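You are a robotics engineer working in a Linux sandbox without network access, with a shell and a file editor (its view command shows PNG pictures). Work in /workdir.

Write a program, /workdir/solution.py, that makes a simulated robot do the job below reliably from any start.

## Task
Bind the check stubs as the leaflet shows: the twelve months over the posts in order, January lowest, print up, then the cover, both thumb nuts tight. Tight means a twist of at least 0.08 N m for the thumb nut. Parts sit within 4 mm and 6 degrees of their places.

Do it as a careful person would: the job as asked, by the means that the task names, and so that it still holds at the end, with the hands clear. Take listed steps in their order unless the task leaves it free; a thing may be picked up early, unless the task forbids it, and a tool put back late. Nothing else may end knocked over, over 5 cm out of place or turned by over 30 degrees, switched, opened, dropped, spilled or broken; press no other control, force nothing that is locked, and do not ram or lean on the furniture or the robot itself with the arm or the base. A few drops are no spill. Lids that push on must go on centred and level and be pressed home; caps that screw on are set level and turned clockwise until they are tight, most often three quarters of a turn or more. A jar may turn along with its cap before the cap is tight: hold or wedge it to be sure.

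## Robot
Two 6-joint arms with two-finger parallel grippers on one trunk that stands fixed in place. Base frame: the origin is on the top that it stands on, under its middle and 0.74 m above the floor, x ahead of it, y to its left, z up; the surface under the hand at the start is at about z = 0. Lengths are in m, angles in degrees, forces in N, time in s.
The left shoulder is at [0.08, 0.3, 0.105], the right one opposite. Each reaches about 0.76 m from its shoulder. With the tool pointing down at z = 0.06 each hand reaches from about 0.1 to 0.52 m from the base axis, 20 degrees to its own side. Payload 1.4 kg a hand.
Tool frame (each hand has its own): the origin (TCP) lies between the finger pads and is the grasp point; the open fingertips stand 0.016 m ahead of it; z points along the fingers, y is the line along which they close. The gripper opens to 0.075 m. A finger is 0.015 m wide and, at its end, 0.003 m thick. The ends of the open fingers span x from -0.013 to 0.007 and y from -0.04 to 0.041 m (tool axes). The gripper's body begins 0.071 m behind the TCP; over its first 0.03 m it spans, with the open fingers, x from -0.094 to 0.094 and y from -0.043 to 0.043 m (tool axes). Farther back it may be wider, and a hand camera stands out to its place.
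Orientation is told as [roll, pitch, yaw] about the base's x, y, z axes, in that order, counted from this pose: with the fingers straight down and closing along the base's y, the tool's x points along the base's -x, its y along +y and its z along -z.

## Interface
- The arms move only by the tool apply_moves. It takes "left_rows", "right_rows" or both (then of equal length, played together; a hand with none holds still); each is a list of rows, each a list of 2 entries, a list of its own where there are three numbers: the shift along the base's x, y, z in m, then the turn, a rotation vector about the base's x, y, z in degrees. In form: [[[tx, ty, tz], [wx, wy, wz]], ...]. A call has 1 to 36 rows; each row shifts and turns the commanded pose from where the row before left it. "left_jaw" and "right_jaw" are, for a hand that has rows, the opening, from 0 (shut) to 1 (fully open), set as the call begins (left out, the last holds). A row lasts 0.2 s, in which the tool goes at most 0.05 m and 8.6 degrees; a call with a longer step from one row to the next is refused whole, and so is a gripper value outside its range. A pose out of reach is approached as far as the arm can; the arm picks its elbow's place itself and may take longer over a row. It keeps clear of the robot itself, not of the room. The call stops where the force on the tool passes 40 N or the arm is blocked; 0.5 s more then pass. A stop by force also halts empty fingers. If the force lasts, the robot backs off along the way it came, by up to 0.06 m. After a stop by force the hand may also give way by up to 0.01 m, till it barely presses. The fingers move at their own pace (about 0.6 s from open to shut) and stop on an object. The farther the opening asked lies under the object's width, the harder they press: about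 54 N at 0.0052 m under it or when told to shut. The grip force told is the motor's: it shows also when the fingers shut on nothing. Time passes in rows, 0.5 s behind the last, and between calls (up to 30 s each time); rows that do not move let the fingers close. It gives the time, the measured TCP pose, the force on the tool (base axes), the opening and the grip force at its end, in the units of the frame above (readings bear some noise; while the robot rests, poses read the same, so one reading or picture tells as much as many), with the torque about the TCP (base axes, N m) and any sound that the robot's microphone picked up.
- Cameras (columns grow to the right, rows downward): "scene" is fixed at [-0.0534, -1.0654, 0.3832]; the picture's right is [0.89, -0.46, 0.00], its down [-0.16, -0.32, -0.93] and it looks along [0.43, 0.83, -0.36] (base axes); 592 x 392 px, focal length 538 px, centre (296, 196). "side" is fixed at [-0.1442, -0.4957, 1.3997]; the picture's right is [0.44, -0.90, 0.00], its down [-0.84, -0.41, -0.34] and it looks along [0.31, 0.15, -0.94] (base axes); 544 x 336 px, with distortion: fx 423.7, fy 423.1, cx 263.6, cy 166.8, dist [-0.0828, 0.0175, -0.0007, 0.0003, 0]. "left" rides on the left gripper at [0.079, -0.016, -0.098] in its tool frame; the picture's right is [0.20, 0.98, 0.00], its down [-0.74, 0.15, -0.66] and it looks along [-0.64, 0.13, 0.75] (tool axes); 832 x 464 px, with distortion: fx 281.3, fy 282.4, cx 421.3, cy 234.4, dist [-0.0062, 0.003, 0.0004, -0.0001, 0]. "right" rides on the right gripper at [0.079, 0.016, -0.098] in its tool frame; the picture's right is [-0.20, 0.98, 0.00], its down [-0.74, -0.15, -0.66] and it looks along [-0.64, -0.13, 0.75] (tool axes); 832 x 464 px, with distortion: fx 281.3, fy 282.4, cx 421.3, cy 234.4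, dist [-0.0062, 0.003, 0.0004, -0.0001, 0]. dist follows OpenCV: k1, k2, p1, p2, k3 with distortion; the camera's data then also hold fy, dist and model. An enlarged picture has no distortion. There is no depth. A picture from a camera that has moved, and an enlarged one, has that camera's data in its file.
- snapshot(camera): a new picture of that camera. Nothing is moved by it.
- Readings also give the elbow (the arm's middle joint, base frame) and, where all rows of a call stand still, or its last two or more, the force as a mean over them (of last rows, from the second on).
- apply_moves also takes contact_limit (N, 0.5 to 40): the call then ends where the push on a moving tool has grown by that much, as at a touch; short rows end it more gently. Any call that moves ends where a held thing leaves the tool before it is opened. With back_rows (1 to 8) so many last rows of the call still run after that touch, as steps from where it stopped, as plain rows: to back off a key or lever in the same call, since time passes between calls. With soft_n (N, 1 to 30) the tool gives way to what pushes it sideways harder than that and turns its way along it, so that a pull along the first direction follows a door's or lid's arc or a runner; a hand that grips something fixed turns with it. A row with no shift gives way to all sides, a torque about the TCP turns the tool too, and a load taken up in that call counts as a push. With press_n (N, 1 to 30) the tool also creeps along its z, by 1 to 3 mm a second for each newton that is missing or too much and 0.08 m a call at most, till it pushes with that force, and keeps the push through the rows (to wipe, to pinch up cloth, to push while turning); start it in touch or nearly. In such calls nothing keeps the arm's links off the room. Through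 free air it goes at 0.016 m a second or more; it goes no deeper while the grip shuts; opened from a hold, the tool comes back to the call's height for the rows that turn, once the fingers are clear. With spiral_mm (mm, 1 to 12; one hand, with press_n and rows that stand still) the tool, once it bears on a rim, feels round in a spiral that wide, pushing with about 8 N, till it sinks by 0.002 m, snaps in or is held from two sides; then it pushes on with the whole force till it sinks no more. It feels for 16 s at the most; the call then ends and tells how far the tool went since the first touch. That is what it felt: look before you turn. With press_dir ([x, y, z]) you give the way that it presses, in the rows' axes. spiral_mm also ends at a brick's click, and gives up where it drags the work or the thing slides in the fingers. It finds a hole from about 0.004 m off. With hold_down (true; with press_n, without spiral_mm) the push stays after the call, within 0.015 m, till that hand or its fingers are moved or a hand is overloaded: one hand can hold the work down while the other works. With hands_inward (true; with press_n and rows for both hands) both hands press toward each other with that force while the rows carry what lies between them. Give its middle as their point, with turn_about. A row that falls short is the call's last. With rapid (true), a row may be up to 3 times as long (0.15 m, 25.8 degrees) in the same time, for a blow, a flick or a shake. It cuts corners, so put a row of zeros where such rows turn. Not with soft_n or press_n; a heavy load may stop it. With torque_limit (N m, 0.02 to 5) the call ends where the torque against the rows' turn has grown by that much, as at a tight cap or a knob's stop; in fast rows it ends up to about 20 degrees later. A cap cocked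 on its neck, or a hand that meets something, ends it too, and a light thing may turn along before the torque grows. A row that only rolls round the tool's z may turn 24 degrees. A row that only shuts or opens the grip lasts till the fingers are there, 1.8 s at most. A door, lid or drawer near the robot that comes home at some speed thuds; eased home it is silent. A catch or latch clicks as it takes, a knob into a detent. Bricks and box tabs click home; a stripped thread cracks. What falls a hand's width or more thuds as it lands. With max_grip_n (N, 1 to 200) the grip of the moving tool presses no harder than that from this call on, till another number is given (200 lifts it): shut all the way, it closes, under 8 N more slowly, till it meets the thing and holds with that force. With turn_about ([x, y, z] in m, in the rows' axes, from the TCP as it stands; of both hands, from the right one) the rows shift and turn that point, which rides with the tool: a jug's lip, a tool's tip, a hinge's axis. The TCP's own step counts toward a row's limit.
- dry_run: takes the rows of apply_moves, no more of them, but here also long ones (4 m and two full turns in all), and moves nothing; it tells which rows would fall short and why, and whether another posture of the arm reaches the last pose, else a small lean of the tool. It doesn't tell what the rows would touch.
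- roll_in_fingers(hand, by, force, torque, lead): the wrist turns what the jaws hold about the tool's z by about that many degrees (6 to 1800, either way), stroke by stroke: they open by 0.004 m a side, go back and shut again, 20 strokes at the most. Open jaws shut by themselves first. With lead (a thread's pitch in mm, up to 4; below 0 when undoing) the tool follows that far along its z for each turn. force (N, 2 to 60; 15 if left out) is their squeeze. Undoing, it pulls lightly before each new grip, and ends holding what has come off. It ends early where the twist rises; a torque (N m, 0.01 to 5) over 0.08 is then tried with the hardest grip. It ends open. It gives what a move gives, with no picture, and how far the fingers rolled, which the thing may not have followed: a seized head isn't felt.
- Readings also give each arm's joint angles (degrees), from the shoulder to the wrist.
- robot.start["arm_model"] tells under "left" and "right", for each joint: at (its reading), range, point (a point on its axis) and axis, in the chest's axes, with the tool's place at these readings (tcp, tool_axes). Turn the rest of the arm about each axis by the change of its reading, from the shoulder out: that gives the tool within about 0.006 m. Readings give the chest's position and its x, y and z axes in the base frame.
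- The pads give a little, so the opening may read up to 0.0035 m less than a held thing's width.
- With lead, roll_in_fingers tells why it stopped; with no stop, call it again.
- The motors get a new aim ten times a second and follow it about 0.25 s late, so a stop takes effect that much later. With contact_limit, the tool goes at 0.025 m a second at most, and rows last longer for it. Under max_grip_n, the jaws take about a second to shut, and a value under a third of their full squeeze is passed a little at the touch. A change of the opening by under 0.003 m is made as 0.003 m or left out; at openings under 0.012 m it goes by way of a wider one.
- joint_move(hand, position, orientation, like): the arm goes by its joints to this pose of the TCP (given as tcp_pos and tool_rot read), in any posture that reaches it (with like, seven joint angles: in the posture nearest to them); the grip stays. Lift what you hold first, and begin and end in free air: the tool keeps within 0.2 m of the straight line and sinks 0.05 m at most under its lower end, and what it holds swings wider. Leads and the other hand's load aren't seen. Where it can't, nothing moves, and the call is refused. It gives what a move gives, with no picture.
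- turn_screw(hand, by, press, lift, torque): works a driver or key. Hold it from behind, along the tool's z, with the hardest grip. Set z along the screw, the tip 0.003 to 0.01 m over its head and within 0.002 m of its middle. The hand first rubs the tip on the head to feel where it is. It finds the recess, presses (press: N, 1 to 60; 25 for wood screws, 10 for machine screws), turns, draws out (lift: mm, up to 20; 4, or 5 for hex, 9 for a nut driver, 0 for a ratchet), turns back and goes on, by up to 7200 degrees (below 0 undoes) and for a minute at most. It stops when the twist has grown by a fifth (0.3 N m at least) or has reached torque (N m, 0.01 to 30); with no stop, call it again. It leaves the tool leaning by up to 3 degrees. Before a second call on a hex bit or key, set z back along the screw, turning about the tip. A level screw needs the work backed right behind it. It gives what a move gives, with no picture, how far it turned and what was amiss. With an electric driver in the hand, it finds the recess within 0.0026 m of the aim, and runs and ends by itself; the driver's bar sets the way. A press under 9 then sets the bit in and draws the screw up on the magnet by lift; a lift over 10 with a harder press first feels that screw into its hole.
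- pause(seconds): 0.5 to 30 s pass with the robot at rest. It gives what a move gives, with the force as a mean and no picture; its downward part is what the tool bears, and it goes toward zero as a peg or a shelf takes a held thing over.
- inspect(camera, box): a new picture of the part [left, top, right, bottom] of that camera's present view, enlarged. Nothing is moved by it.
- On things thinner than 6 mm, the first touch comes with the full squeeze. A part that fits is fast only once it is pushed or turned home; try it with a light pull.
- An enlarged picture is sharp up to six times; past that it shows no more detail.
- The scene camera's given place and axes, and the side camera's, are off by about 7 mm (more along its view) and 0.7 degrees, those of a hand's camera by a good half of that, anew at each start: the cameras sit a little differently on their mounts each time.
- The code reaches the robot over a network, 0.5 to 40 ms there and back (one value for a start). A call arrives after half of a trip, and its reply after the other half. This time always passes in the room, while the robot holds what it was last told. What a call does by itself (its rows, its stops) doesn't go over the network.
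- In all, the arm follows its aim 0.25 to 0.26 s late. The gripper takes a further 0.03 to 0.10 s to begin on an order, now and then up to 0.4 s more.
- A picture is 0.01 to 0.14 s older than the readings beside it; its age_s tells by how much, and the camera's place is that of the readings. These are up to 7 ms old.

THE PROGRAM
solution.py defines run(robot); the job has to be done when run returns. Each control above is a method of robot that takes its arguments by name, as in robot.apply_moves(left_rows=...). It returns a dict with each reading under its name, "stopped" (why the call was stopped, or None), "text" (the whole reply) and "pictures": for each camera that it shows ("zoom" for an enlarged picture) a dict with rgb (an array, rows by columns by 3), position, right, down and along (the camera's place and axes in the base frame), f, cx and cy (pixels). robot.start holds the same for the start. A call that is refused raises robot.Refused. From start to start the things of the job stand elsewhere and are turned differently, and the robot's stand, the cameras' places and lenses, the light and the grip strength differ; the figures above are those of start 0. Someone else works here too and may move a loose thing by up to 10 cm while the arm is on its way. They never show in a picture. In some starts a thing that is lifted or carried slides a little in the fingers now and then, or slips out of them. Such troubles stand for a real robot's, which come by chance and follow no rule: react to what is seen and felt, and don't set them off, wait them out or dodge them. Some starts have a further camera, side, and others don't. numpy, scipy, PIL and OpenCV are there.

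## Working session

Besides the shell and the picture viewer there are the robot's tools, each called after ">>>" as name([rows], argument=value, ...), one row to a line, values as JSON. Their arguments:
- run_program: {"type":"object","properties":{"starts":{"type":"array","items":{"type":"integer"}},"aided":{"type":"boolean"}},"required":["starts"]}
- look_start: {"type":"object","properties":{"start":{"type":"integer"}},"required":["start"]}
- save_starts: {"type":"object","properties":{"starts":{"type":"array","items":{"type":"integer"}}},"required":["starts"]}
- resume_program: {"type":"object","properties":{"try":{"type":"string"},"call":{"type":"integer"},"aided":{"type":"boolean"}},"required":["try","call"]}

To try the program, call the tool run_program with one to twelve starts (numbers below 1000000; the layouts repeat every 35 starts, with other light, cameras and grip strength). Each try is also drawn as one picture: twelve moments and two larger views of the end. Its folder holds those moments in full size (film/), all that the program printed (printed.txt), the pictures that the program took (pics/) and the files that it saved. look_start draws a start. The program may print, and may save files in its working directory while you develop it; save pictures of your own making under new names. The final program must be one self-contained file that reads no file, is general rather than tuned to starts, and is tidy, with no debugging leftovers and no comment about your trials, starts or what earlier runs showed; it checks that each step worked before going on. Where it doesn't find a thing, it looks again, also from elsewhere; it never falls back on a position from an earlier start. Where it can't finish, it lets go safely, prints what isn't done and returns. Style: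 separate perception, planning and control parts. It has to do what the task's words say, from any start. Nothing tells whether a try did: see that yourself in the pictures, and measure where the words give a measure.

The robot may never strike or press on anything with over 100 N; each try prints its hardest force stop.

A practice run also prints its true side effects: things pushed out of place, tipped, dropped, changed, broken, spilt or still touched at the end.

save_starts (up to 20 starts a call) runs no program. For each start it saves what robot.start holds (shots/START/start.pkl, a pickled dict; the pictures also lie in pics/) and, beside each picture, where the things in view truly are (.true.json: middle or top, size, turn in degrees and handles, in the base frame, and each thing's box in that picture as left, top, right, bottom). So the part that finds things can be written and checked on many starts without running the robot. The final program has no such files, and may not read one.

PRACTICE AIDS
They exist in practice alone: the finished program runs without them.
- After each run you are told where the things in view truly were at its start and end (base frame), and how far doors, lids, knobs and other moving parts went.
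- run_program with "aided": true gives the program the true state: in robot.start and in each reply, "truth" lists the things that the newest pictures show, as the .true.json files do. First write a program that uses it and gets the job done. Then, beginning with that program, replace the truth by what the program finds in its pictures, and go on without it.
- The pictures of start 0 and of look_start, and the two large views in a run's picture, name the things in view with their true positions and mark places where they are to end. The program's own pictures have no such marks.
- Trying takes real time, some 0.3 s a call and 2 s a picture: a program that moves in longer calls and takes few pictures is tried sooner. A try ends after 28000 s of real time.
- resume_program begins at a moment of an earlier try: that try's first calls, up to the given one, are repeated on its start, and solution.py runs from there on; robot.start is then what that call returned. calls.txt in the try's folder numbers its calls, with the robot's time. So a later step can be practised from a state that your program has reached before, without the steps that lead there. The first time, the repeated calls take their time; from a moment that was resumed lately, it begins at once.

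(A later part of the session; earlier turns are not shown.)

>>> run_program(starts=[472,455,456,459,507,463,465,466,474,476,484,542])

```text
start 472: the program ran to its end; ended at 1127 s after 781 calls; force stops 0; side effects: none; picture: runs/044_start472/film.png
truly, at the start (base frame, m): stub file middle [0.273, 0.205, 0.081], turned -92.0 degrees; january stub pad middle [0.3, -0.078, 0.011], turned -88.0 degrees; february stub pad middle [0.027, 0.128, 0.005], turned -19.0 degrees; march stub pad middle [0.395, 0.058, 0.011], turned -90.0 degrees; april stub pad middle [0.3, 0.352, 0.011], turned -86.0 degrees; may stub pad middle [0.192, 0.519, 0.011], turned -40.0 degrees; june stub pad middle [0.453, 0.356, 0.01], turned -26.0 degrees; july stub pad middle [0.124, -0.076, 0.009], turned -23.0 degrees; august stub pad middle [0.395, -0.078, 0.011], turned -90.0 degrees; september stub pad middle [0.3, 0.058, 0.011], turned -86.0 degrees; october stub pad middle [0.193, 0.327, 0.011], turned -13.0 degrees; november stub pad middle [0.395, 0.488, 0.011], turned -88.0 degrees; december stub pad middle [0.3, 0.488, 0.011], turned -93.0 degrees; stub file cover middle [0.395, 0.205, 0.01], turned -92.0 degrees; thumb nut middle [0.144, 0.262, 0.007], turned -39.0 degrees; thumb nut middle [0.186, 0.207, 0.013], turned 155.0 degrees
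truly, at the end (base frame, m): stub file middle [0.273, 0.205, 0.081], turned -93.0 degrees; january stub pad middle [0.274, 0.205, 0.023], turned -92.0 degrees; february stub pad middle [0.274, 0.205, 0.033], turned -92.0 degrees; march stub pad middle [0.273, 0.205, 0.043], turned -92.0 degrees; april stub pad middle [0.273, 0.205, 0.053], turned -93.0 degrees; may stub pad middle [0.274, 0.204, 0.063], turned -92.0 degrees; june stub pad middle [0.273, 0.204, 0.072], turned -93.0 degrees; july stub pad middle [0.274, 0.205, 0.082], turned -92.0 degrees; august stub pad middle [0.273, 0.204, 0.092], turned -93.0 degrees; september stub pad middle [0.274, 0.204, 0.102], turned -92.0 degrees; october stub pad middle [0.273, 0.205, 0.112], turned -93.0 degrees; november stub pad middle [0.272, 0.204, 0.122], turned -92.0 degrees; december stub pad middle [0.273, 0.205, 0.132], turned -92.0 degrees; stub file cover middle [0.273, 0.204, 0.141], turned -91.0 degrees; thumb nut middle [0.289, 0.239, 0.154], turned 32.0 degrees; thumb nut middle [0.285, 0.169, 0.154], turned -94.0 degrees

start 455: the program ran to its end; ended at 1079 s after 764 calls; force stops 0; side effects: none; picture: runs/044_start455/film.png
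truly, at the start (base frame, m): stub file middle [0.27, -0.295, 0.081], turned -90.0 degrees; january stub pad middle [0.281, -0.579, 0.011], turned 81.0 degrees; february stub pad middle [0.169, -0.427, 0.011], turned 168.0 degrees; march stub pad middle [0.395, -0.442, 0.011], turned -90.0 degrees; april stub pad middle [0.321, -0.149, 0.011], turned -175.0 degrees; may stub pad middle [0.205, -0.012, 0.011], turned -92.0 degrees; june stub pad middle [0.45, -0.094, 0.01], turned 106.0 degrees; july stub pad middle [0.148, -0.552, 0.01], turned 65.0 degrees; august stub pad middle [0.395, -0.578, 0.011], turned -90.0 degrees; september stub pad middle [0.3, -0.442, 0.011], turned -86.0 degrees; october stub pad middle [0.148, -0.143, 0.01], turned 124.0 degrees; november stub pad middle [0.421, 0.021, 0.011], turned 170.0 degrees; december stub pad middle [0.3, -0.012, 0.011], turned -93.0 degrees; stub file cover middle [0.369, -0.295, 0.01], turned 89.0 degrees; thumb nut middle [0.202, -0.341, 0.013], turned -61.0 degrees; thumb nut middle [0.061, -0.468, 0.007], turned 63.0 degrees
truly, at the end (base frame, m): stub file middle [0.27, -0.295, 0.081], turned -90.0 degrees; january stub pad middle [0.269, -0.295, 0.023], turned -91.0 degrees; february stub pad middle [0.27, -0.294, 0.033], turned -91.0 degrees; march stub pad middle [0.27, -0.294, 0.043], turned -91.0 degrees; april stub pad middle [0.27, -0.294, 0.053], turned -91.0 degrees; may stub pad middle [0.27, -0.295, 0.063], turned -90.0 degrees; june stub pad middle [0.27, -0.295, 0.072], turned -91.0 degrees; july stub pad middle [0.27, -0.295, 0.082], turned -91.0 degrees; august stub pad middle [0.269, -0.295, 0.092], turned -90.0 degrees; september stub pad middle [0.27, -0.295, 0.102], turned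 -90.0 degrees; october stub pad middle [0.27, -0.295, 0.112], turned -91.0 degrees; november stub pad middle [0.27, -0.294, 0.122], turned -91.0 degrees; december stub pad middle [0.27, -0.296, 0.132], turned -91.0 degrees; stub file cover middle [0.269, -0.296, 0.141], turned -90.0 degrees; thumb nut middle [0.284, -0.33, 0.154], turned 61.0 degrees; thumb nut middle [0.284, -0.26, 0.154], turned 149.0 degrees

start 456: the program ran to its end; ended at 1221 s after 867 calls; force stops 0; side effects: none; picture: runs/044_start456/film.png
truly, at the start (base frame, m): stub file middle [0.32, -0.045, 0.081], turned -90.0 degrees; january stub pad middle [0.35, -0.328, 0.011], turned -88.0 degrees; february stub pad middle [0.159, -0.189, 0.008], turned 132.0 degrees; march stub pad middle [0.445, -0.192, 0.011], turned -90.0 degrees; april stub pad middle [0.35, 0.102, 0.011], turned -86.0 degrees; may stub pad middle [0.255, 0.238, 0.011], turned -92.0 degrees; june stub pad middle [0.446, 0.071, 0.011], turned -1.0 degrees; july stub pad middle [0.229, -0.299, 0.011], turned -175.0 degrees; august stub pad middle [0.445, -0.328, 0.011], turned -90.0 degrees; september stub pad middle [0.35, -0.192, 0.011], turned -86.0 degrees; october stub pad middle [0.255, 0.102, 0.011], turned -92.0 degrees; november stub pad middle [0.464, 0.245, 0.011], turned -143.0 degrees; december stub pad middle [0.352, 0.26, 0.011], turned -74.0 degrees; stub file cover middle [0.398, -0.037, 0.01], turned -92.0 degrees; thumb nut middle [0.199, -0.004, 0.01], turned 95.0 degrees; thumb nut middle [0.194, -0.11, 0.007], turned -1.0 degrees
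truly, at the end (base frame, m): stub file middle [0.321, -0.045, 0.081], turned -90.0 degrees; january stub pad middle [0.32, -0.045, 0.023], turned -90.0 degrees; february stub pad middle [0.321, -0.044, 0.033], turned -90.0 degrees; march stub pad middle [0.321, -0.045, 0.043], turned -91.0 degrees; april stub pad middle [0.321, -0.044, 0.053], turned -90.0 degrees; may stub pad middle [0.32, -0.044, 0.063], turned -90.0 degrees; june stub pad middle [0.32, -0.045, 0.072], turned -91.0 degrees; july stub pad middle [0.321, -0.046, 0.082], turned -91.0 degrees; august stub pad middle [0.32, -0.045, 0.092], turned -90.0 degrees; september stub pad middle [0.321, -0.046, 0.102], turned -90.0 degrees; october stub pad middle [0.321, -0.046, 0.112], turned -90.0 degrees; november stub pad middle [0.321, -0.045, 0.122], turned -90.0 degrees; december stub pad middle [0.32, -0.045, 0.132], turned -91.0 degrees; stub file cover middle [0.321, -0.045, 0.141], turned -91.0 degrees; thumb nut middle [0.334, -0.08, 0.154], turned 30.0 degrees; thumb nut middle [0.335, -0.01, 0.154], turned 105.0 degrees

start 459: the program ran to its end; ended at 1105 s after 785 calls; force stops 0; side effects: none; picture: runs/044_start459/film.png
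truly, at the start (base frame, m): stub file middle [0.32, -0.095, 0.081], turned -90.0 degrees; january stub pad middle [0.35, -0.378, 0.011], turned -88.0 degrees; february stub pad middle [0.19, -0.226, 0.009], turned 100.0 degrees; march stub pad middle [0.445, -0.242, 0.011], turned -90.0 degrees; april stub pad middle [0.35, 0.052, 0.011], turned -86.0 degrees; may stub pad middle [0.24, 0.214, 0.011], turned -35.0 degrees; june stub pad middle [0.456, 0.073, 0.011], turned -11.0 degrees; july stub pad middle [0.176, -0.367, 0.009], turned 64.0 degrees; august stub pad middle [0.445, -0.378, 0.011], turned -90.0 degrees; september stub pad middle [0.35, -0.242, 0.011], turned -86.0 degrees; october stub pad middle [0.255, 0.052, 0.011], turned -92.0 degrees; november stub pad middle [0.468, 0.169, 0.011], turned -160.0 degrees; december stub pad middle [0.35, 0.188, 0.011], turned -93.0 degrees; stub file cover middle [0.441, -0.125, 0.01], turned -24.0 degrees; thumb nut middle [0.196, -0.017, 0.009], turned -139.0 degrees; thumb nut middle [0.207, -0.103, 0.013], turned 116.0 degrees
truly, at the end (base frame, m): stub file middle [0.321, -0.095, 0.081], turned -91.0 degrees; january stub pad middle [0.32, -0.094, 0.023], turned -91.0 degrees; february stub pad middle [0.321, -0.094, 0.033], turned -91.0 degrees; march stub pad middle [0.32, -0.094, 0.043], turned -91.0 degrees; april stub pad middle [0.32, -0.094, 0.053], turned -91.0 degrees; may stub pad middle [0.321, -0.095, 0.063], turned -91.0 degrees; june stub pad middle [0.32, -0.095, 0.072], turned -91.0 degrees; july stub pad middle [0.321, -0.094, 0.082], turned -91.0 degrees; august stub pad middle [0.321, -0.095, 0.092], turned -91.0 degrees; september stub pad middle [0.321, -0.095, 0.102],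 turned -91.0 degrees; october stub pad middle [0.321, -0.096, 0.112], turned -91.0 degrees; november stub pad middle [0.32, -0.095, 0.122], turned -90.0 degrees; december stub pad middle [0.32, -0.095, 0.132], turned -90.0 degrees; stub file cover middle [0.32, -0.095, 0.141], turned -91.0 degrees; thumb nut middle [0.335, -0.06, 0.154], turned 164.0 degrees; thumb nut middle [0.334, -0.13, 0.154], turned -150.0 degrees

start 507: the program ran to its end; ended at 1112 s after 774 calls; force stops 0; side effects: none; picture: runs/044_start507/film.png
truly, at the start (base frame, m): stub file middle [0.274, 0.206, 0.081], turned -93.0 degrees; january stub pad middle [0.3, -0.078, 0.011], turned -88.0 degrees; february stub pad middle [0.027, 0.128, 0.005], turned -19.0 degrees; march stub pad middle [0.395, 0.058, 0.011], turned -90.0 degrees; april stub pad middle [0.3, 0.352, 0.011], turned -86.0 degrees; may stub pad middle [0.192, 0.519, 0.011], turned -40.0 degrees; june stub pad middle [0.453, 0.356, 0.01], turned -26.0 degrees; july stub pad middle [0.124, -0.076, 0.009], turned -23.0 degrees; august stub pad middle [0.395, -0.078, 0.011], turned -90.0 degrees; september stub pad middle [0.3, 0.058, 0.011], turned -86.0 degrees; october stub pad middle [0.193, 0.327, 0.011], turned -13.0 degrees; november stub pad middle [0.395, 0.488, 0.011], turned -88.0 degrees; december stub pad middle [0.3, 0.488, 0.011], turned -93.0 degrees; stub file cover middle [0.395, 0.205, 0.01], turned -92.0 degrees; thumb nut middle [0.144, 0.262, 0.007], turned -39.0 degrees; thumb nut middle [0.186, 0.207, 0.013], turned 155.0 degrees
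truly, at the end (base frame, m): stub file middle [0.275, 0.205, 0.081], turned -94.0 degrees; january stub pad middle [0.274, 0.206, 0.023], turned -94.0 degrees; february stub pad middle [0.274, 0.206, 0.033], turned -94.0 degrees; march stub pad middle [0.275, 0.206, 0.043], turned -94.0 degrees; april stub pad middle [0.275, 0.204, 0.053], turned -94.0 degrees; may stub pad middle [0.275, 0.206, 0.063], turned -94.0 degrees; june stub pad middle [0.275, 0.206, 0.072], turned -94.0 degrees; july stub pad middle [0.274, 0.205, 0.082], turned -94.0 degrees; august stub pad middle [0.274, 0.205, 0.092], turned -94.0 degrees; september stub pad middle [0.275, 0.205, 0.102], turned -94.0 degrees; october stub pad middle [0.275, 0.206, 0.112], turned -94.0 degrees; november stub pad middle [0.274, 0.206, 0.122], turned -94.0 degrees; december stub pad middle [0.275, 0.206, 0.132], turned -94.0 degrees; stub file cover middle [0.274, 0.206, 0.141], turned -93.0 degrees; thumb nut middle [0.291, 0.239, 0.154], turned 12.0 degrees; thumb nut middle [0.286, 0.17, 0.154], turned -93.0 degrees

start 463: the program ran to its end; ended at 1405 s after 1032 calls; force stops 0; side effects: none; picture: runs/044_start463/film.png
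truly, at the start (base frame, m): stub file middle [0.32, -0.045, 0.081], turned -90.0 degrees; january stub pad middle [0.35, -0.328, 0.011], turned -88.0 degrees; february stub pad middle [0.197, -0.224, 0.01], turned -166.0 degrees; march stub pad middle [0.445, -0.192, 0.011], turned -90.0 degrees; april stub pad middle [0.321, 0.097, 0.011], turned -20.0 degrees; may stub pad middle [0.199, 0.235, 0.01], turned -1.0 degrees; june stub pad middle [0.445, 0.102, 0.011], turned -88.0 degrees; july stub pad middle [0.19, -0.341, 0.009], turned -79.0 degrees; august stub pad middle [0.445, -0.328, 0.011], turned -90.0 degrees; september stub pad middle [0.35, -0.192, 0.011], turned -86.0 degrees; october stub pad middle [0.186, 0.132, 0.009], turned 180.0 degrees; november stub pad middle [0.465, 0.219, 0.011], turned -149.0 degrees; december stub pad middle [0.35, 0.238, 0.011], turned -93.0 degrees; stub file cover middle [0.449, -0.009, 0.01], turned 2.0 degrees; thumb nut middle [0.251, -0.086, 0.013], turned 161.0 degrees; thumb nut middle [0.135, -0.142, 0.007], turned 88.0 degrees
truly, at the end (base frame, m): stub file middle [0.321, -0.044, 0.081], turned -91.0 degrees; january stub pad middle [0.321, -0.043, 0.023], turned -90.0 degrees; february stub pad middle [0.321, -0.043, 0.033], turned -90.0 degrees; march stub pad middle [0.321, -0.044, 0.043], turned -90.0 degrees; april stub pad middle [0.32, -0.045, 0.053], turned -91.0 degrees; may stub pad middle [0.321, -0.045, 0.063], turned -91.0 degrees; june stub pad middle [0.322, -0.044, 0.072], turned -91.0 degrees; july stub pad middle [0.321, -0.044, 0.082], turned -91.0 degrees; august stub pad middle [0.321, -0.045, 0.092], turned -91.0 degrees; september stub pad middle [0.321, -0.044, 0.102],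 turned -90.0 degrees; october stub pad middle [0.321, -0.045, 0.112], turned -90.0 degrees; november stub pad middle [0.321, -0.043, 0.122], turned -92.0 degrees; december stub pad middle [0.321, -0.043, 0.132], turned -91.0 degrees; stub file cover middle [0.321, -0.043, 0.141], turned -91.0 degrees; thumb nut middle [0.335, -0.079, 0.154], turned -107.0 degrees; thumb nut middle [0.335, -0.009, 0.154], turned -165.0 degrees

start 465: the program ran to its end; ended at 1109 s after 746 calls; force stops 0; side effects: none; picture: runs/044_start465/film.png
truly, at the start (base frame, m): stub file middle [0.31, -0.096, 0.081], turned -90.0 degrees; january stub pad middle [0.338, -0.379, 0.011], turned -88.0 degrees; february stub pad middle [0.209, -0.221, 0.011], turned -2.0 degrees; march stub pad middle [0.434, -0.244, 0.011], turned -90.0 degrees; april stub pad middle [0.342, 0.051, 0.011], turned -86.0 degrees; may stub pad middle [0.032, 0.119, 0.005], turned -126.0 degrees; june stub pad middle [0.441, 0.087, 0.011], turned 175.0 degrees; july stub pad middle [0.174, -0.385, 0.01], turned 168.0 degrees; august stub pad middle [0.433, -0.38, 0.011], turned -90.0 degrees; september stub pad middle [0.339, -0.243, 0.011], turned -86.0 degrees; october stub pad middle [0.225, 0.035, 0.011], turned -22.0 degrees; november stub pad middle [0.438, 0.186, 0.011], turned -88.0 degrees; december stub pad middle [0.343, 0.187, 0.011], turned -93.0 degrees; stub file cover middle [0.417, -0.078, 0.01], turned -70.0 degrees; thumb nut middle [0.199, -0.049, 0.013], turned 159.0 degrees; thumb nut middle [0.234, -0.152, 0.013], turned 151.0 degrees
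truly, at the end (base frame, m): stub file middle [0.311, -0.095, 0.081], turned -91.0 degrees; january stub pad middle [0.31, -0.096, 0.023], turned -91.0 degrees; february stub pad middle [0.311, -0.094, 0.033], turned -91.0 degrees; march stub pad middle [0.31, -0.094, 0.043], turned -91.0 degrees; april stub pad middle [0.31, -0.094, 0.053], turned -91.0 degrees; may stub pad middle [0.31, -0.094, 0.063], turned -91.0 degrees; june stub pad middle [0.311, -0.094, 0.072], turned -91.0 degrees; july stub pad middle [0.311, -0.095, 0.082], turned -91.0 degrees; august stub pad middle [0.311, -0.095, 0.092], turned -91.0 degrees; september stub pad middle [0.311, -0.095, 0.102], turned -91.0 degrees; october stub pad middle [0.311, -0.095, 0.112], turned -91.0 degrees; november stub pad middle [0.311, -0.095, 0.122], turned -91.0 degrees; december stub pad middle [0.311, -0.094, 0.132], turned -91.0 degrees; stub file cover middle [0.311, -0.094, 0.141], turned -91.0 degrees; thumb nut middle [0.325, -0.06, 0.154], turned -106.0 degrees; thumb nut middle [0.324, -0.13, 0.154], turned 89.0 degrees

start 466: the program ran to its end; ended at 1255 s after 843 calls; force stops 0; side effects: none; picture: runs/044_start466/film.png
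truly, at the start (base frame, m): stub file middle [0.32, 0.155, 0.081], turned -90.0 degrees; january stub pad middle [0.33, -0.136, 0.011], turned -116.0 degrees; february stub pad middle [0.128, -0.002, 0.005], turned 10.0 degrees; march stub pad middle [0.445, 0.008, 0.011], turned -90.0 degrees; april stub pad middle [0.35, 0.302, 0.011], turned -86.0 degrees; may stub pad middle [0.083, 0.45, 0.005], turned 17.0 degrees; june stub pad middle [0.484, 0.329, 0.011], turned 9.0 degrees; july stub pad middle [0.189, -0.123, 0.01], turned -126.0 degrees; august stub pad middle [0.445, -0.128, 0.011], turned -90.0 degrees; september stub pad middle [0.35, 0.008, 0.011], turned -86.0 degrees; october stub pad middle [0.255, 0.302, 0.011], turned -92.0 degrees; november stub pad middle [0.445, 0.438, 0.011], turned -88.0 degrees; december stub pad middle [0.346, 0.472, 0.011], turned -61.0 degrees; stub file cover middle [0.43, 0.153, 0.01], turned 8.0 degrees; thumb nut middle [0.218, 0.21, 0.013], turned 121.0 degrees; thumb nut middle [0.166, 0.148, 0.007], turned 35.0 degrees
truly, at the end (base frame, m): stub file middle [0.32, 0.154, 0.081], turned -90.0 degrees; january stub pad middle [0.321, 0.154, 0.023], turned -90.0 degrees; february stub pad middle [0.321, 0.154, 0.033], turned -90.0 degrees; march stub pad middle [0.321, 0.154, 0.043], turned -90.0 degrees; april stub pad middle [0.32, 0.155, 0.053], turned -91.0 degrees; may stub pad middle [0.321, 0.154, 0.063], turned -90.0 degrees; june stub pad middle [0.321, 0.155, 0.072], turned -90.0 degrees; july stub pad middle [0.321, 0.153, 0.082], turned -91.0 degrees; august stub pad middle [0.321, 0.154, 0.092], turned -90.0 degrees; september stub pad middle [0.32, 0.155, 0.102], turned -90.0 degrees;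 october stub pad middle [0.321, 0.154, 0.112], turned -90.0 degrees; november stub pad middle [0.321, 0.154, 0.122], turned -90.0 degrees; december stub pad middle [0.32, 0.154, 0.132], turned -90.0 degrees; stub file cover middle [0.32, 0.154, 0.141], turned -90.0 degrees; thumb nut middle [0.335, 0.189, 0.154], turned -120.0 degrees; thumb nut middle [0.334, 0.119, 0.154], turned 59.0 degrees

start 474: the program ran to its end; ended at 1190 s after 877 calls; force stops 0; side effects: none; picture: runs/044_start474/film.png
truly, at the start (base frame, m): stub file middle [0.32, -0.145, 0.081], turned -90.0 degrees; january stub pad middle [0.35, -0.428, 0.011], turned -88.0 degrees; february stub pad middle [0.255, -0.292, 0.011], turned -93.0 degrees; march stub pad middle [0.445, -0.292, 0.011], turned -90.0 degrees; april stub pad middle [0.35, 0.002, 0.011], turned -86.0 degrees; may stub pad middle [0.262, 0.057, 0.011], turned -90.0 degrees; june stub pad middle [0.469, 0.045, 0.011], turned -1.0 degrees; july stub pad middle [0.173, -0.406, 0.009], turned 159.0 degrees; august stub pad middle [0.445, -0.428, 0.011], turned -90.0 degrees; september stub pad middle [0.35, -0.292, 0.011], turned -86.0 degrees; october stub pad middle [0.099, 0.031, 0.005], turned 96.0 degrees; november stub pad middle [0.456, 0.145, 0.011], turned 98.0 degrees; december stub pad middle [0.35, 0.138, 0.011], turned -93.0 degrees; stub file cover middle [0.436, -0.135, 0.01], turned -7.0 degrees; thumb nut middle [0.147, -0.276, 0.007], turned -1.0 degrees; thumb nut middle [0.283, -0.053, 0.013], turned 92.0 degrees
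truly, at the end (base frame, m): stub file middle [0.32, -0.145, 0.081], turned -90.0 degrees; january stub pad middle [0.32, -0.144, 0.023], turned -90.0 degrees; february stub pad middle [0.321, -0.145, 0.033], turned -90.0 degrees; march stub pad middle [0.32, -0.145, 0.043], turned -90.0 degrees; april stub pad middle [0.321, -0.145, 0.053], turned -90.0 degrees; may stub pad middle [0.32, -0.145, 0.063], turned -90.0 degrees; june stub pad middle [0.32, -0.145, 0.072], turned -90.0 degrees; july stub pad middle [0.32, -0.145, 0.082], turned -90.0 degrees; august stub pad middle [0.32, -0.145, 0.092], turned -90.0 degrees; september stub pad middle [0.32, -0.145, 0.102], turned -90.0 degrees; october stub pad middle [0.32, -0.145, 0.112], turned -91.0 degrees; november stub pad middle [0.321, -0.145, 0.122], turned -90.0 degrees; december stub pad middle [0.321, -0.144, 0.132], turned -90.0 degrees; stub file cover middle [0.32, -0.145, 0.141], turned -90.0 degrees; thumb nut middle [0.334, -0.18, 0.154], turned 75.0 degrees; thumb nut middle [0.335, -0.11, 0.154], turned 150.0 degrees

start 476: the program ran to its end; ended at 1163 s after 826 calls; force stops 0; side effects: none; picture: runs/044_start476/film.png
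truly, at the start (base frame, m): stub file middle [0.297, -0.143, 0.081], turned 149.0 degrees; january stub pad middle [0.35, -0.428, 0.011], turned -88.0 degrees; february stub pad middle [0.18, -0.292, 0.009], turned -12.0 degrees; march stub pad middle [0.445, -0.292, 0.011], turned -90.0 degrees; april stub pad middle [0.35, 0.002, 0.011], turned -86.0 degrees; may stub pad middle [0.121, 0.08, 0.005], turned -96.0 degrees; june stub pad middle [0.457, 0.0, 0.011], turned 146.0 degrees; july stub pad middle [0.221, -0.442, 0.011], turned 53.0 degrees; august stub pad middle [0.445, -0.428, 0.011], turned -90.0 degrees; september stub pad middle [0.35, -0.292, 0.011], turned -86.0 degrees; october stub pad middle [0.264, 0.091, 0.011], turned 112.0 degrees; november stub pad middle [0.467, 0.148, 0.011], turned 171.0 degrees; december stub pad middle [0.35, 0.138, 0.011], turned -93.0 degrees; stub file cover middle [0.445, -0.145, 0.01], turned -92.0 degrees; thumb nut middle [0.125, -0.221, 0.007], turned -10.0 degrees; thumb nut middle [0.238, -0.358, 0.013], turned -177.0 degrees
truly, at the end (base frame, m): stub file middle [0.297, -0.144, 0.081], turned 148.0 degrees; january stub pad middle [0.298, -0.144, 0.023], turned 148.0 degrees; february stub pad middle [0.298, -0.143, 0.033], turned 148.0 degrees; march stub pad middle [0.296, -0.143, 0.043], turned 148.0 degrees; april stub pad middle [0.296, -0.144, 0.053], turned 148.0 degrees; may stub pad middle [0.296, -0.144, 0.063], turned 148.0 degrees; june stub pad middle [0.296, -0.144, 0.072], turned 148.0 degrees; july stub pad middle [0.297, -0.143, 0.082], turned 148.0 degrees; august stub pad middle [0.297, -0.144, 0.092], turned 148.0 degrees; september stub pad middle [0.296, -0.144, 0.102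], turned 148.0 degrees; october stub pad middle [0.297, -0.143, 0.112], turned 148.0 degrees; november stub pad middle [0.296, -0.144, 0.122], turned 148.0 degrees; december stub pad middle [0.296, -0.144, 0.132], turned 148.0 degrees; stub file cover middle [0.296, -0.144, 0.141], turned 148.0 degrees; thumb nut middle [0.32, -0.174, 0.154], turned 88.0 degrees; thumb nut middle [0.26, -0.137, 0.154], turned -47.0 degrees

start 484: the program ran to its end; ended at 1186 s after 837 calls; force stops 0; side effects: none; picture: runs/044_start484/film.png
truly, at the start (base frame, m): stub file middle [0.32, -0.045, 0.081], turned -90.0 degrees; january stub pad middle [0.35, -0.328, 0.011], turned -88.0 degrees; february stub pad middle [0.116, -0.151, 0.005], turned -118.0 degrees; march stub pad middle [0.445, -0.192, 0.011], turned -90.0 degrees; april stub pad middle [0.35, 0.102, 0.011], turned -86.0 degrees; may stub pad middle [0.075, 0.152, 0.005], turned 19.0 degrees; june stub pad middle [0.496, 0.063, 0.011], turned 15.0 degrees; july stub pad middle [0.183, -0.336, 0.009], turned -160.0 degrees; august stub pad middle [0.445, -0.328, 0.011], turned -90.0 degrees; september stub pad middle [0.35, -0.192, 0.011], turned -86.0 degrees; october stub pad middle [0.255, 0.102, 0.011], turned -92.0 degrees; november stub pad middle [0.472, 0.225, 0.011], turned 164.0 degrees; december stub pad middle [0.348, 0.267, 0.011], turned 71.0 degrees; stub file cover middle [0.445, -0.045, 0.01], turned -92.0 degrees; thumb nut middle [0.246, -0.052, 0.013], turned 73.0 degrees; thumb nut middle [0.197, -0.022, 0.01], turned 75.0 degrees
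truly, at the end (base frame, m): stub file middle [0.321, -0.045, 0.081], turned -90.0 degrees; january stub pad middle [0.32, -0.046, 0.023], turned -90.0 degrees; february stub pad middle [0.32, -0.046, 0.033], turned -90.0 degrees; march stub pad middle [0.32, -0.044, 0.043], turned -90.0 degrees; april stub pad middle [0.321, -0.045, 0.053], turned -90.0 degrees; may stub pad middle [0.322, -0.045, 0.063], turned -90.0 degrees; june stub pad middle [0.322, -0.046, 0.072], turned -90.0 degrees; july stub pad middle [0.321, -0.044, 0.082], turned -90.0 degrees; august stub pad middle [0.322, -0.045, 0.092], turned -90.0 degrees; september stub pad middle [0.322, -0.044, 0.102], turned -91.0 degrees; october stub pad middle [0.322, -0.046, 0.112], turned -90.0 degrees; november stub pad middle [0.322, -0.045, 0.122], turned -90.0 degrees; december stub pad middle [0.322, -0.045, 0.132], turned -91.0 degrees; stub file cover middle [0.322, -0.044, 0.141], turned -90.0 degrees; thumb nut middle [0.335, -0.01, 0.154], turned -179.0 degrees; thumb nut middle [0.335, -0.08, 0.154], turned 12.0 degrees

start 542: the program ran to its end; ended at 1128 s after 765 calls; force stops 0; side effects: none; picture: runs/044_start542/film.png
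truly, at the start (base frame, m): stub file middle [0.275, 0.202, 0.081], turned -95.0 degrees; january stub pad middle [0.3, -0.078, 0.011], turned -88.0 degrees; february stub pad middle [0.027, 0.128, 0.005], turned -19.0 degrees; march stub pad middle [0.395, 0.058, 0.011], turned -90.0 degrees; april stub pad middle [0.3, 0.352, 0.011], turned -86.0 degrees; may stub pad middle [0.192, 0.519, 0.011], turned -40.0 degrees; june stub pad middle [0.453, 0.356, 0.01], turned -26.0 degrees; july stub pad middle [0.124, -0.076, 0.009], turned -23.0 degrees; august stub pad middle [0.395, -0.078, 0.011], turned -90.0 degrees; september stub pad middle [0.3, 0.058, 0.011], turned -86.0 degrees; october stub pad middle [0.193, 0.327, 0.011], turned -13.0 degrees; november stub pad middle [0.395, 0.488, 0.011], turned -88.0 degrees; december stub pad middle [0.3, 0.488, 0.011], turned -93.0 degrees; stub file cover middle [0.395, 0.205, 0.01], turned -92.0 degrees; thumb nut middle [0.144, 0.262, 0.007], turned -39.0 degrees; thumb nut middle [0.186, 0.207, 0.013], turned 155.0 degrees
truly, at the end (base frame, m): stub file middle [0.275, 0.202, 0.081], turned -95.0 degrees; january stub pad middle [0.276, 0.202, 0.023], turned -95.0 degrees; february stub pad middle [0.276, 0.202, 0.033], turned -95.0 degrees; march stub pad middle [0.275, 0.202, 0.043], turned -95.0 degrees; april stub pad middle [0.275, 0.203, 0.053], turned -95.0 degrees; may stub pad middle [0.276, 0.201, 0.063], turned -95.0 degrees; june stub pad middle [0.276, 0.202, 0.072], turned -95.0 degrees; july stub pad middle [0.275, 0.203, 0.082], turned -95.0 degrees; august stub pad middle [0.275, 0.201, 0.092], turned -95.0 degrees; september stub pad middle [0.276, 0.201, 0.102], turned -95.0 degrees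; october stub pad middle [0.275, 0.203, 0.112], turned -95.0 degrees; november stub pad middle [0.276, 0.201, 0.122], turned -95.0 degrees; december stub pad middle [0.275, 0.201, 0.132], turned -93.0 degrees; stub file cover middle [0.275, 0.201, 0.141], turned -94.0 degrees; thumb nut middle [0.292, 0.236, 0.154], turned 11.0 degrees; thumb nut middle [0.286, 0.166, 0.154], turned -95.0 degrees
```

```bash
cd /workdir && cmp solution.py bak/final_042.py && echo same; for s in 472 455 456 459 507 463 465 466 474 476 484 542; do echo "== $s: $(cat runs/044_start$s/printed.txt | head -5)"; done; ls runs/044_start472; cat src/66_fastener.py
```

```text
same
== 472: 
== 455: 
== 456: 
== 459: 
== 507: 
== 463: 
== 465: 
== 466: 
== 474: 
== 476: 
== 484: 
== 542: 
calls.txt
film
film.png
pics
printed.txt
solution.py
class Fastener(Courier):
    """Sets the nuts on the posts and screws them tight."""
    ROOM = 6 * MM
    TWIST, LAST_STROKE = 0.16, 25 * DEG
    UNSIGHTED = np.r_[np.full(3, 1.2 * MM), np.full(3, 0.05 * DEG)]
    TURNED = np.r_[np.full(3, 0.6 * MM), 0.5 * DEG, 0.5 * DEG, 0.0]

    def __init__(self, worker):
        super().__init__(worker, NutPlanner(worker.scene))

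    # ---- finding

    def examine(self, spots):
        """Looks closely at these spots until no nut is missing."""
        for spot in spots:
            missing = [name for name in NUTS if name not in self.scene.things]
            if not missing:
                return
            for _ in self.worker.look_around(spot, 25 * MM, 3):
                self.worker.look(discover=True)
                if self.scene.discover_nut(self.worker.picture(spot, Worker.CLOSE_UP), missing[0], spot):
                    break

    def search(self, name):
        """Looks for a nut: on its post if it was there last, then round where it was, then all over the table."""
        if name in self.scene.last_seen and self.scene.post_through(self.scene.last_seen[name]):
            self.examine([nut_middle(self.scene.seat(name) @ raised(NUT_ON))])
        for postures in (self.worker.look_back(name, 3), self.worker.sweep(7)):
            if name not in self.scene.things:
                looks = [self.worker.look(discover=True)[0] for _ in postures]
                self.examine(self.scene.nut_spots(looks) if looks else [])
        if name not in self.scene.things:
            raise Setback(f"{name} was not found")

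    def confirm(self, name, widely=False):
        """Makes sure that a nut lies where it is thought to."""
        if widely:
            self.worker.look(discover=True)
        was = self.scene.things[name]
        self.scene.belief.loosen([name], self.TURNED)
        look = self.worker.close_up(was)
        if self.scene.follow(look, name):
            return
        if not self.scene.discover_nut(look, name, nut_middle(was)):
            self.scene.lose(name)
        raise Setback(f"{name} is not where it was")

    # ---- setting a nut on its post

    def stroke_as_held(self, name):
        (stroke,) = self.planner.strokes(self.worker.arm.hand, name, self.worker.tool_for(np.eye(4))[None])
        if np.isinf(stroke.cost):
            raise Setback(f"{name} cannot be set on its post as it is held")
        return stroke

    def deliver(self, name):
        worker, arm = self.worker, self.worker.arm
        for _ in range(3):
            stroke = self.stroke_as_held(name)
            spin, angle = stroke.tool @ inverse(worker.tool_for(np.eye(4))), min(stroke.angle, 90 * DEG)
            self.sight_tip(name, spin, angle)
            overhead = arm.tool[2, 3]
            try:
                if self.sink(name, spin):
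                    arm.swing(self.axis(worker.held_pose()), angle)
                    self.scene.put_on_post(*worker.let_go(self.ROOM))
                    return
            finally:
                self.scene.jostle(2)
                arm.rise(overhead)
        raise Setback(f"{name} did not go onto its post")

    def carrying(self, name, spin, height, angle=0.0):
        """The tool's pose that holds the nut that high over its seat, and turned by that angle."""
        return self.worker.tool_for(self.scene.seat(name) @ flat_pose(0, 0, height, -angle) @ spin)

    def sight_tip(self, name, spin, angle):
        """Holds the nut over its post, and measures the post's tip from two sides."""
        worker, scene, tip = self.worker, self.scene, TIPS[name]
        scene.belief.forget(tip)
        for turned in (angle, 0.0):
            worker.travel(worker.arm.model.joints(self.carrying(name, spin, NutPlanner.OVERHEAD, turned)))
            self.sight_file()
            if tip not in scene.things:
                scene.belief.attach(tip, FILE, scene.tip_of_post(name), self.UNSIGHTED)
            look = worker.picture(scene.things[tip][:3, 3], 40 * MM)
            look.view.hide(corners_of(name, scene.held.frame))
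            scene.follow(look, tip)

    def offset(self, name):
        """How far the middle of the held nut's underside is from where it is to end."""
        return carry(self.worker.held_pose(), -Z * NUT_SIZE[2]) - carry(self.scene.seat(name), -Z * NUT_SIZE[2])

    def centre(self, name, spin, aside):
        """Brings the nut just over the tip of its post, or that far aside."""
        height = THREAD_LENGTH + 2 * MM
        for _ in range(8):
            if norm((self.offset(name) - aside - Z * height) * [1, 1, 0.35]) > 0.55 * MM:
                self.worker.arm.line(pose(aside) @ self.carrying(name, spin, height))

    def sink(self, name, spin):
        """Lowers the nut onto the tip, aiming off for where it went before; tells whether it has sunk to the thread."""
        worker, arm, aside = self.worker, self.worker.arm, np.zeros(3)
        arm.line(self.carrying(name, spin, THREAD_LENGTH + 4 * MM))
        for _ in range(3):
            arm.rise(self.carrying(name, spin, THREAD_LENGTH + 4 * MM)[2, 3])
            worker.look()
            self.centre(name, spin, aside)
            trace("centred", self.offset(name) / MM, aside / MM)
            arm.press(5)
            worker.check_hold()
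            self.scene.jostle()
            worker.look()
            off = self.offset(name)
            trace("pressed", off / MM, lean_of(worker.held_pose()) / DEG)
            if norm(off[:2]) > 4 * MM or lean_of(worker.held_pose()) > 8 * DEG:
                return False
            if off[2] < (NUT_ON + THREAD_LENGTH) / 2:
                return True
            aside -= off * [0.5, 0.5, 0]
        return False

    # ---- screwing

    def axis(self, frame):
        """An upright frame in a nut's top, turned as the file is."""
        return pose(frame[:3, 3], self.scene.things[FILE][:3, :3])

    def watch(self, name):
        """Measures a nut on its post anew, and then the cover; gives the gap between the two."""
        for times in (1, 4):
            self.scene.jostle(times)
            self.scene.belief.loosen([name], times * self.TURNED)
            if self.scene.follow(self.worker.close_up(self.scene.things[name]), name):
                self.sight_file()
                return self.scene.nut_gap(self.scene.things[name])
        self.sight_file()
        self.scene.lose(name)
        raise Setback(f"{name} is not seen on its post")

    def screw(self, name):
        """Turns a nut stroke by stroke until it is down and has twice in a row withstood the twist."""
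        def first_pose(height=0.0):
            return raised(height) @ self.axis(self.scene.things[name]) @ stroke.tool

        stroke = self.planner.best_stroke(name)
        if np.isinf(stroke.cost):
            raise Setback(f"no way found to turn {name}")
        trace("stroke", stroke.hand, stroke.tool[:3, 2], stroke.angle / DEG, stroke.cost)
        arm = self.worker.use(stroke.hand)
        arm.set_jaws(NUT_SIZE[0] + 2 * self.ROOM)
        self.worker.travel(arm.model.joints(first_pose(NutPlanner.OVERHEAD - NUT_ON)))
        overhead, gap = arm.tool[2, 3], self.watch(name)
        try:
            self.worker.lower_to(first_pose())
            withstood, unwatched = 0, 0.0
            for _ in range(math.ceil((NUT_TURNS + 2) * 2 * math.pi / stroke.angle)):
                arm.settle(first_pose(), 1.2 * MM, 3)
                starting = not unwatched and gap > NUT_ON - 0.7 * MM
                angle, stiff = self.turn(name, stroke.angle, torque_limit=self.TWIST, **pressing(2.0 * starting))
                withstood, unwatched = stiff * (withstood + 1), unwatched + angle
                if withstood > 1 or unwatched > 1.9 * math.pi:
                    gap, unwatched = self.watch(name), 0.0
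                    trace("screwing", angle / DEG, withstood, gap / MM, yaw_of(self.scene.things[COVER]) / DEG)
                    if withstood > 1 and gap < (NUT_ON + NUT_HOME) / 2:
                        return self.finish(name, first_pose())
                if withstood > 3:
                    raise Setback(f"{name} is stuck on its thread")
            raise Setback(f"{name} has not come tight")
        finally:
            arm.rise(overhead)

    def finish(self, name, tool):
        """A stop on torque turns a nut back a little, so a last stroke has none: the fingers open while they twist."""
        self.worker.arm.settle(tool, 1.2 * MM, 3)
        self.turn(name, self.LAST_STROKE, pace=0.3)
        self.scene.tight.append(name)

    def turn(self, name, angle, **options):
        """One stroke, and back with open fingers; gives the angle turned and whether the twist ended it."""
        arm, axis = self.worker.arm, self.axis(self.scene.things[name])
        start = arm.tool
        arm.set_jaws(0, Worker.NUT_SQUEEZE)
        try:
            if abs(arm.opening - NUT_SIZE[0] + 1 * MM) > 3 * MM:
                raise Setback(f"the fingers have missed {name}")
            arm.swing(axis, angle, **options)
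            stiff = "torque" in (arm.reply["stopped"] or "")
        finally:
            arm.set_jaws(NUT_SIZE[0] + 2 * self.ROOM)
        arm.rise(start[2, 3])
        turned = angle / 2 - wrap(yaw_of(arm.tool @ inverse(start)) + angle / 2)
        arm.swing(axis, -turned)
        return turned, stiff
```

```bash
cd /workdir && tail -75 runs/044_start484/calls.txt | cut -c1-260
```

```text
763 1061.3 s apply_moves
764 1061.3 s inspect
765 1061.4 s snapshot
766 1062.2 s apply_moves
767 1062.9 s apply_moves
768 1064.2 s apply_moves
769 1068.5 s apply_moves
770 1069.4 s apply_moves
771 1073.8 s apply_moves
772 1074.5 s apply_moves
773 1075.6 s apply_moves
774 1079.9 s apply_moves
775 1080.8 s apply_moves
776 1085.1 s apply_moves
777 1085.8 s apply_moves
778 1087.2 s apply_moves
779 1091.5 s apply_moves
780 1092.8 s apply_moves
781 1097.1 s apply_moves
782 1097.1 s inspect
783 1097.2 s snapshot
784 1098.0 s apply_moves
785 1098.7 s apply_moves
786 1099.4 s apply_moves
787 1100.5 s apply_moves
788 1104.8 s apply_moves
789 1105.8 s apply_moves
790 1110.1 s apply_moves
791 1110.8 s apply_moves
792 1111.5 s apply_moves
793 1112.8 s apply_moves
794 1117.1 s apply_moves
795 1118.0 s apply_moves
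796 1122.2 s apply_moves
797 1122.9 s apply_moves
798 1124.0 s apply_moves
799 1128.3 s apply_moves
800 1129.2 s apply_moves
801 1133.5 s apply_moves
802 1133.5 s inspect
803 1133.6 s snapshot
804 1134.4 s apply_moves
805 1135.1 s apply_moves
806 1135.8 s apply_moves
807 1137.0 s apply_moves
808 1141.3 s apply_moves
809 1142.2 s apply_moves
810 1146.5 s apply_moves
811 1147.2 s apply_moves
812 1148.0 s apply_moves
813 1149.2 s apply_moves
814 1153.5 s apply_moves
815 1154.4 s apply_moves
816 1158.7 s apply_moves
817 1159.4 s apply_moves
818 1160.5 s apply_moves
819 1163.3 s apply_moves
820 1164.2 s apply_moves
821 1166.1 s apply_moves
822 1166.8 s apply_moves
823 1168.0 s apply_moves
824 1169.0 s apply_moves
825 1169.9 s apply_moves
826 1170.6 s apply_moves
827 1170.6 s inspect
828 1170.7 s snapshot
829 1171.6 s apply_moves
830 1172.3 s apply_moves
831 1173.0 s apply_moves
832 1174.5 s apply_moves
833 1177.8 s apply_moves
834 1178.8 s apply_moves
835 1180.5 s apply_moves
836 1181.6 s apply_moves
837 1186.1 s apply_moves
```

```bash
cd /workdir && ls dev | tr '\n' ' '; echo; ls runs | tail -40 | tr '\n' ' '; echo; cat dev/devrun.py; cat build.py; ls runs/044_start484/film; ls runs/044_start484/pics | tail -12
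```

```text
__pycache__ a.txt all.txt all_old.txt b.txt ba_006_start48.pkl belief48.pkl cams.pkl ctl.py devrun.py draw_layouts.py e1.py ed.py exp_dry.py exp_twist.py keep.npy kin.py lag.py lay0.png lay1.png lay2.png layouts.py lib.py lint.py m.png m1.png mock.py mockall.sh mont.py obs_006_start48.pkl rl.py sc0.png sc1.png sc2.png sd0.png sd1.png sd2.png show.py t1.py t10.py t11.py t12.py t13.py t14.py t15.py t16.py t17.py t18.py t19.py t2.py t20.py t21.py t22.py t23.py t24.py t25.py t26.py t27.py t28.py t29.py t3.py t30.py t31.py t32.py t33.py t34.py t35.py t36.py t37.py t38.py t39.py t4.py t40.py t41.py t42.py t43.py t44.py t45.py t46.py t47.py t48.py t49.py t5.py t50.py t51.py t52.py t53.py t54.py t55.py t6.py t60.py t61.py t62.py t63.py t64.py t7.py t70.py t71.py t72.py t73.py t74.py t8.py t9.py tr.sh v.py x1.py x10.py x11.py x2.py x3.py x4.py x5.py x6.py x7.py x8.py x9.py xp.py 
034_start357 034_start361 034_start364 034_start366 034_start368 034_start373 034_start375 034_start376 035_start262 036_start262 037_start262 038_start262 039_start420 039_start428 039_start432 039_start433 039_start435 039_start437 039_start444 039_start447 039_start448 039_start449 039_start451 039_start453 040_start437 041_start437 042_start437 043_start262 044_start455 044_start456 044_start459 044_start463 044_start465 044_start466 044_start472 044_start474 044_start476 044_start484 044_start507 044_start542 
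# appended to development builds only
import pickle, os, sys, traceback, time
MMDEG = np.array([MM] * 3 + [DEG] * 3)
np.set_printoptions(suppress=True, linewidth=200, precision=2)
_D = dict(calls=0, pics=0, job=None, log=open('trace.txt', 'w'), t0=time.time())
def _fmt(a):
    if isinstance(a, (float, np.floating)): return '%.3g' % a
    return str(a).replace('\n', '')
def trace(*a):
    if a[0] == 'CHECKPOINT':
        job = a[1]; w = job.worker
        pickle.dump(dict(belief=_state(w.belief), scene={k: v for k, v in vars(w.scene).items() if k not in ('belief', 'things', 'held')}, held=w.scene.held and (w.scene.held.name, w.scene.held.frame), hand=w.arm.hand), open('state_%d.pkl' % _D['calls'], 'wb'))
        a = ('CHECKPOINT', 'call', _D['calls'], 'stack', len(w.scene.stack), 'real %d s' % (time.time() - _D['t0']))
    line = ' '.join(map(_fmt, a)); _D['log'].write(line + '\n'); _D['log'].flush()
    if a[0] in ('SETBACK', 'NOTE'): print('call', _D['calls'], line)
def _state(B): return dict(things=dict(B.things), slots=B.slots, covariance=B.covariance, postures=B.postures, models={h: (m.errors, m.mount, m.slack, m.home) for h, m in B.models.items()})
def _load(job, S):
    w = job.worker; B = w.belief; b = S['belief']; B.things.update(b['things']); B.slots, B.covariance, B.postures = b['slots'], b['covariance'], b['postures']
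    for h, m in B.models.items(): m.errors, m.mount, m.slack, m.home = b['models'][h]
    vars(w.scene).update(S['scene']); w.arm = w.arms[S['hand']]
    if S.get('held'): w.scene.held = Held(*S['held'])
class Spy:
    def __init__(s, robot): s.r = robot; s.start = robot.start; s.Refused = robot.Refused
    def __getattr__(s, name):
        def call(**k):
            _D['calls'] += 1; r = getattr(s.r, name)(**k); w = _D['job'].worker
            if name in ('snapshot', 'inspect'):
                p = dict(list(r['pictures'].values())[0]); p['rgb'] = cv2.imencode('.jpg', p['rgb'], [cv2.IMWRITE_JPEG_QUALITY, 98, cv2.IMWRITE_JPEG_SAMPLING_FACTOR, cv2.IMWRITE_JPEG_SAMPLING_FACTOR_444])[1]; held = w.scene.held
                pickle.dump(dict(pic=p, hand=w.arm.hand, q=w.arm.q, opening=w.arm.opening, camera=w.arm.camera, mount=w.arm.model.mount, things=dict(w.scene.things), stack=list(w.scene.stack), held=held and (held.name, held.frame), truth=r.get('truth'), mat=w.scene.mat), open('look_%04d.pkl' % _D['calls'], 'wb'))
                trace('#%d' % _D['calls'], name, *k.values())
            elif name != 'dry_run':
                h = 'left' if 'left_rows' in k or k.get('hand') == 'left' else 'right'
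                extra = [l[:200] for l in r.get('text', '').split('\n') if any(x in l for x in ('out of reach', 'sound', 'heard', 'thud', 'crack', 'click'))]
                trace('#%d' % _D['calls'], h[0], name[:5], len(k.get(h + '_rows', [])), {a: b for a, b in k.items() if 'rows' not in a} or '', 'd', np.round(np.sum([x[0] for x in k.get(h + '_rows', [STILL])], 0) / MM, 1), 't', int(r['clock']), np.round(np.array(r[h + '_tcp_pos']) / MM, 1), 'F', r[h + '_wrist_force'], 'T', r[h + '_torque'], 'w %.1f' % (r[h + '_width'] / MM), r[h + '_grasp_force'], ('STOP ' + r['stopped']) if r.get('stopped') else '', extra or '')
            return r
        return call
def dev_job(robot):
    spy = Spy(robot)
    if RESUME:
        run_, call = RESUME; first = pickle.load(open('/workdir/runs/%s/start.pkl' % run_, 'rb')); spy.start = dict(first, **{k: v for k, v in robot.start.items() if k not in ('pictures', 'arm_model')})
        now = spy.start; spy.start = first; job = _D['job'] = Job(spy)
        for arm in job.worker.arms.values(): arm.note(now if arm.hand + '_tcp_pos' in robot.start else first)
        _load(job, pickle.load(open('/workdir/runs/%s/state_%d.pkl' % (run_, call), 'rb'))); _D['calls'] = call
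    else: first = robot.start; job = _D['job'] = Job(spy)
    pickle.dump(first, open('start.pkl', 'wb'))
    return job
def run(robot):
    job = dev_job(robot)
    try: EXPERIMENT(job)
    except Exception: print(traceback.format_exc()[-900:]); trace(traceback.format_exc())
    print('calls', _D['calls'], 'real %d s' % (time.time() - _D['t0']), 'stack', len(job.scene.stack))
def EXPERIMENT(job):
    try: job.do()
    except Setback as e: print('GAVE UP', e, job.undone())
    job.stand_clear()
"""build.py [final | dev [RUN CALL] [experiment.py]]"""
import glob, re, sys
parts = [open(f).read().strip('\n') for f in sorted(glob.glob('/workdir/src/*.py'))]
text = '\n\n\n'.join(parts) + '\n'
args = sys.argv[1:]
if args[0] == 'final':
    text = ''.join(line for line in text.splitlines(True) if not re.match(r'\s*(if .*: )?trace\(', line))
    assert 'trace(' not in text
else:
    extra = [a for a in args[1:] if a.endswith('.py')]; rest = [a for a in args[1:] if not a.endswith('.py')]
    text += '\nRESUME = %r\n' % ((rest[0], int(rest[1])) if rest else None,) + open('/workdir/dev/devrun.py').read() + ''.join(open(e).read() for e in extra)
compile(text, 'solution.py', 'exec')
open('/workdir/solution.py', 'w').write(text)
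print(len(text.splitlines()), 'lines')
00_0s.png
01_44s.png
02_97s.png
03_137s.png
04_191s.png
05_269s.png
06_418s.png
07_575s.png
08_750s.png
09_881s.png
10_1033s.png
11_1186s.png
838_zoom.json
838_zoom.png
839_right.json
839_right.png
858_zoom.json
858_zoom.png
859_right.json
859_right.png
884_zoom.json
884_zoom.png
885_right.json
885_right.png
```

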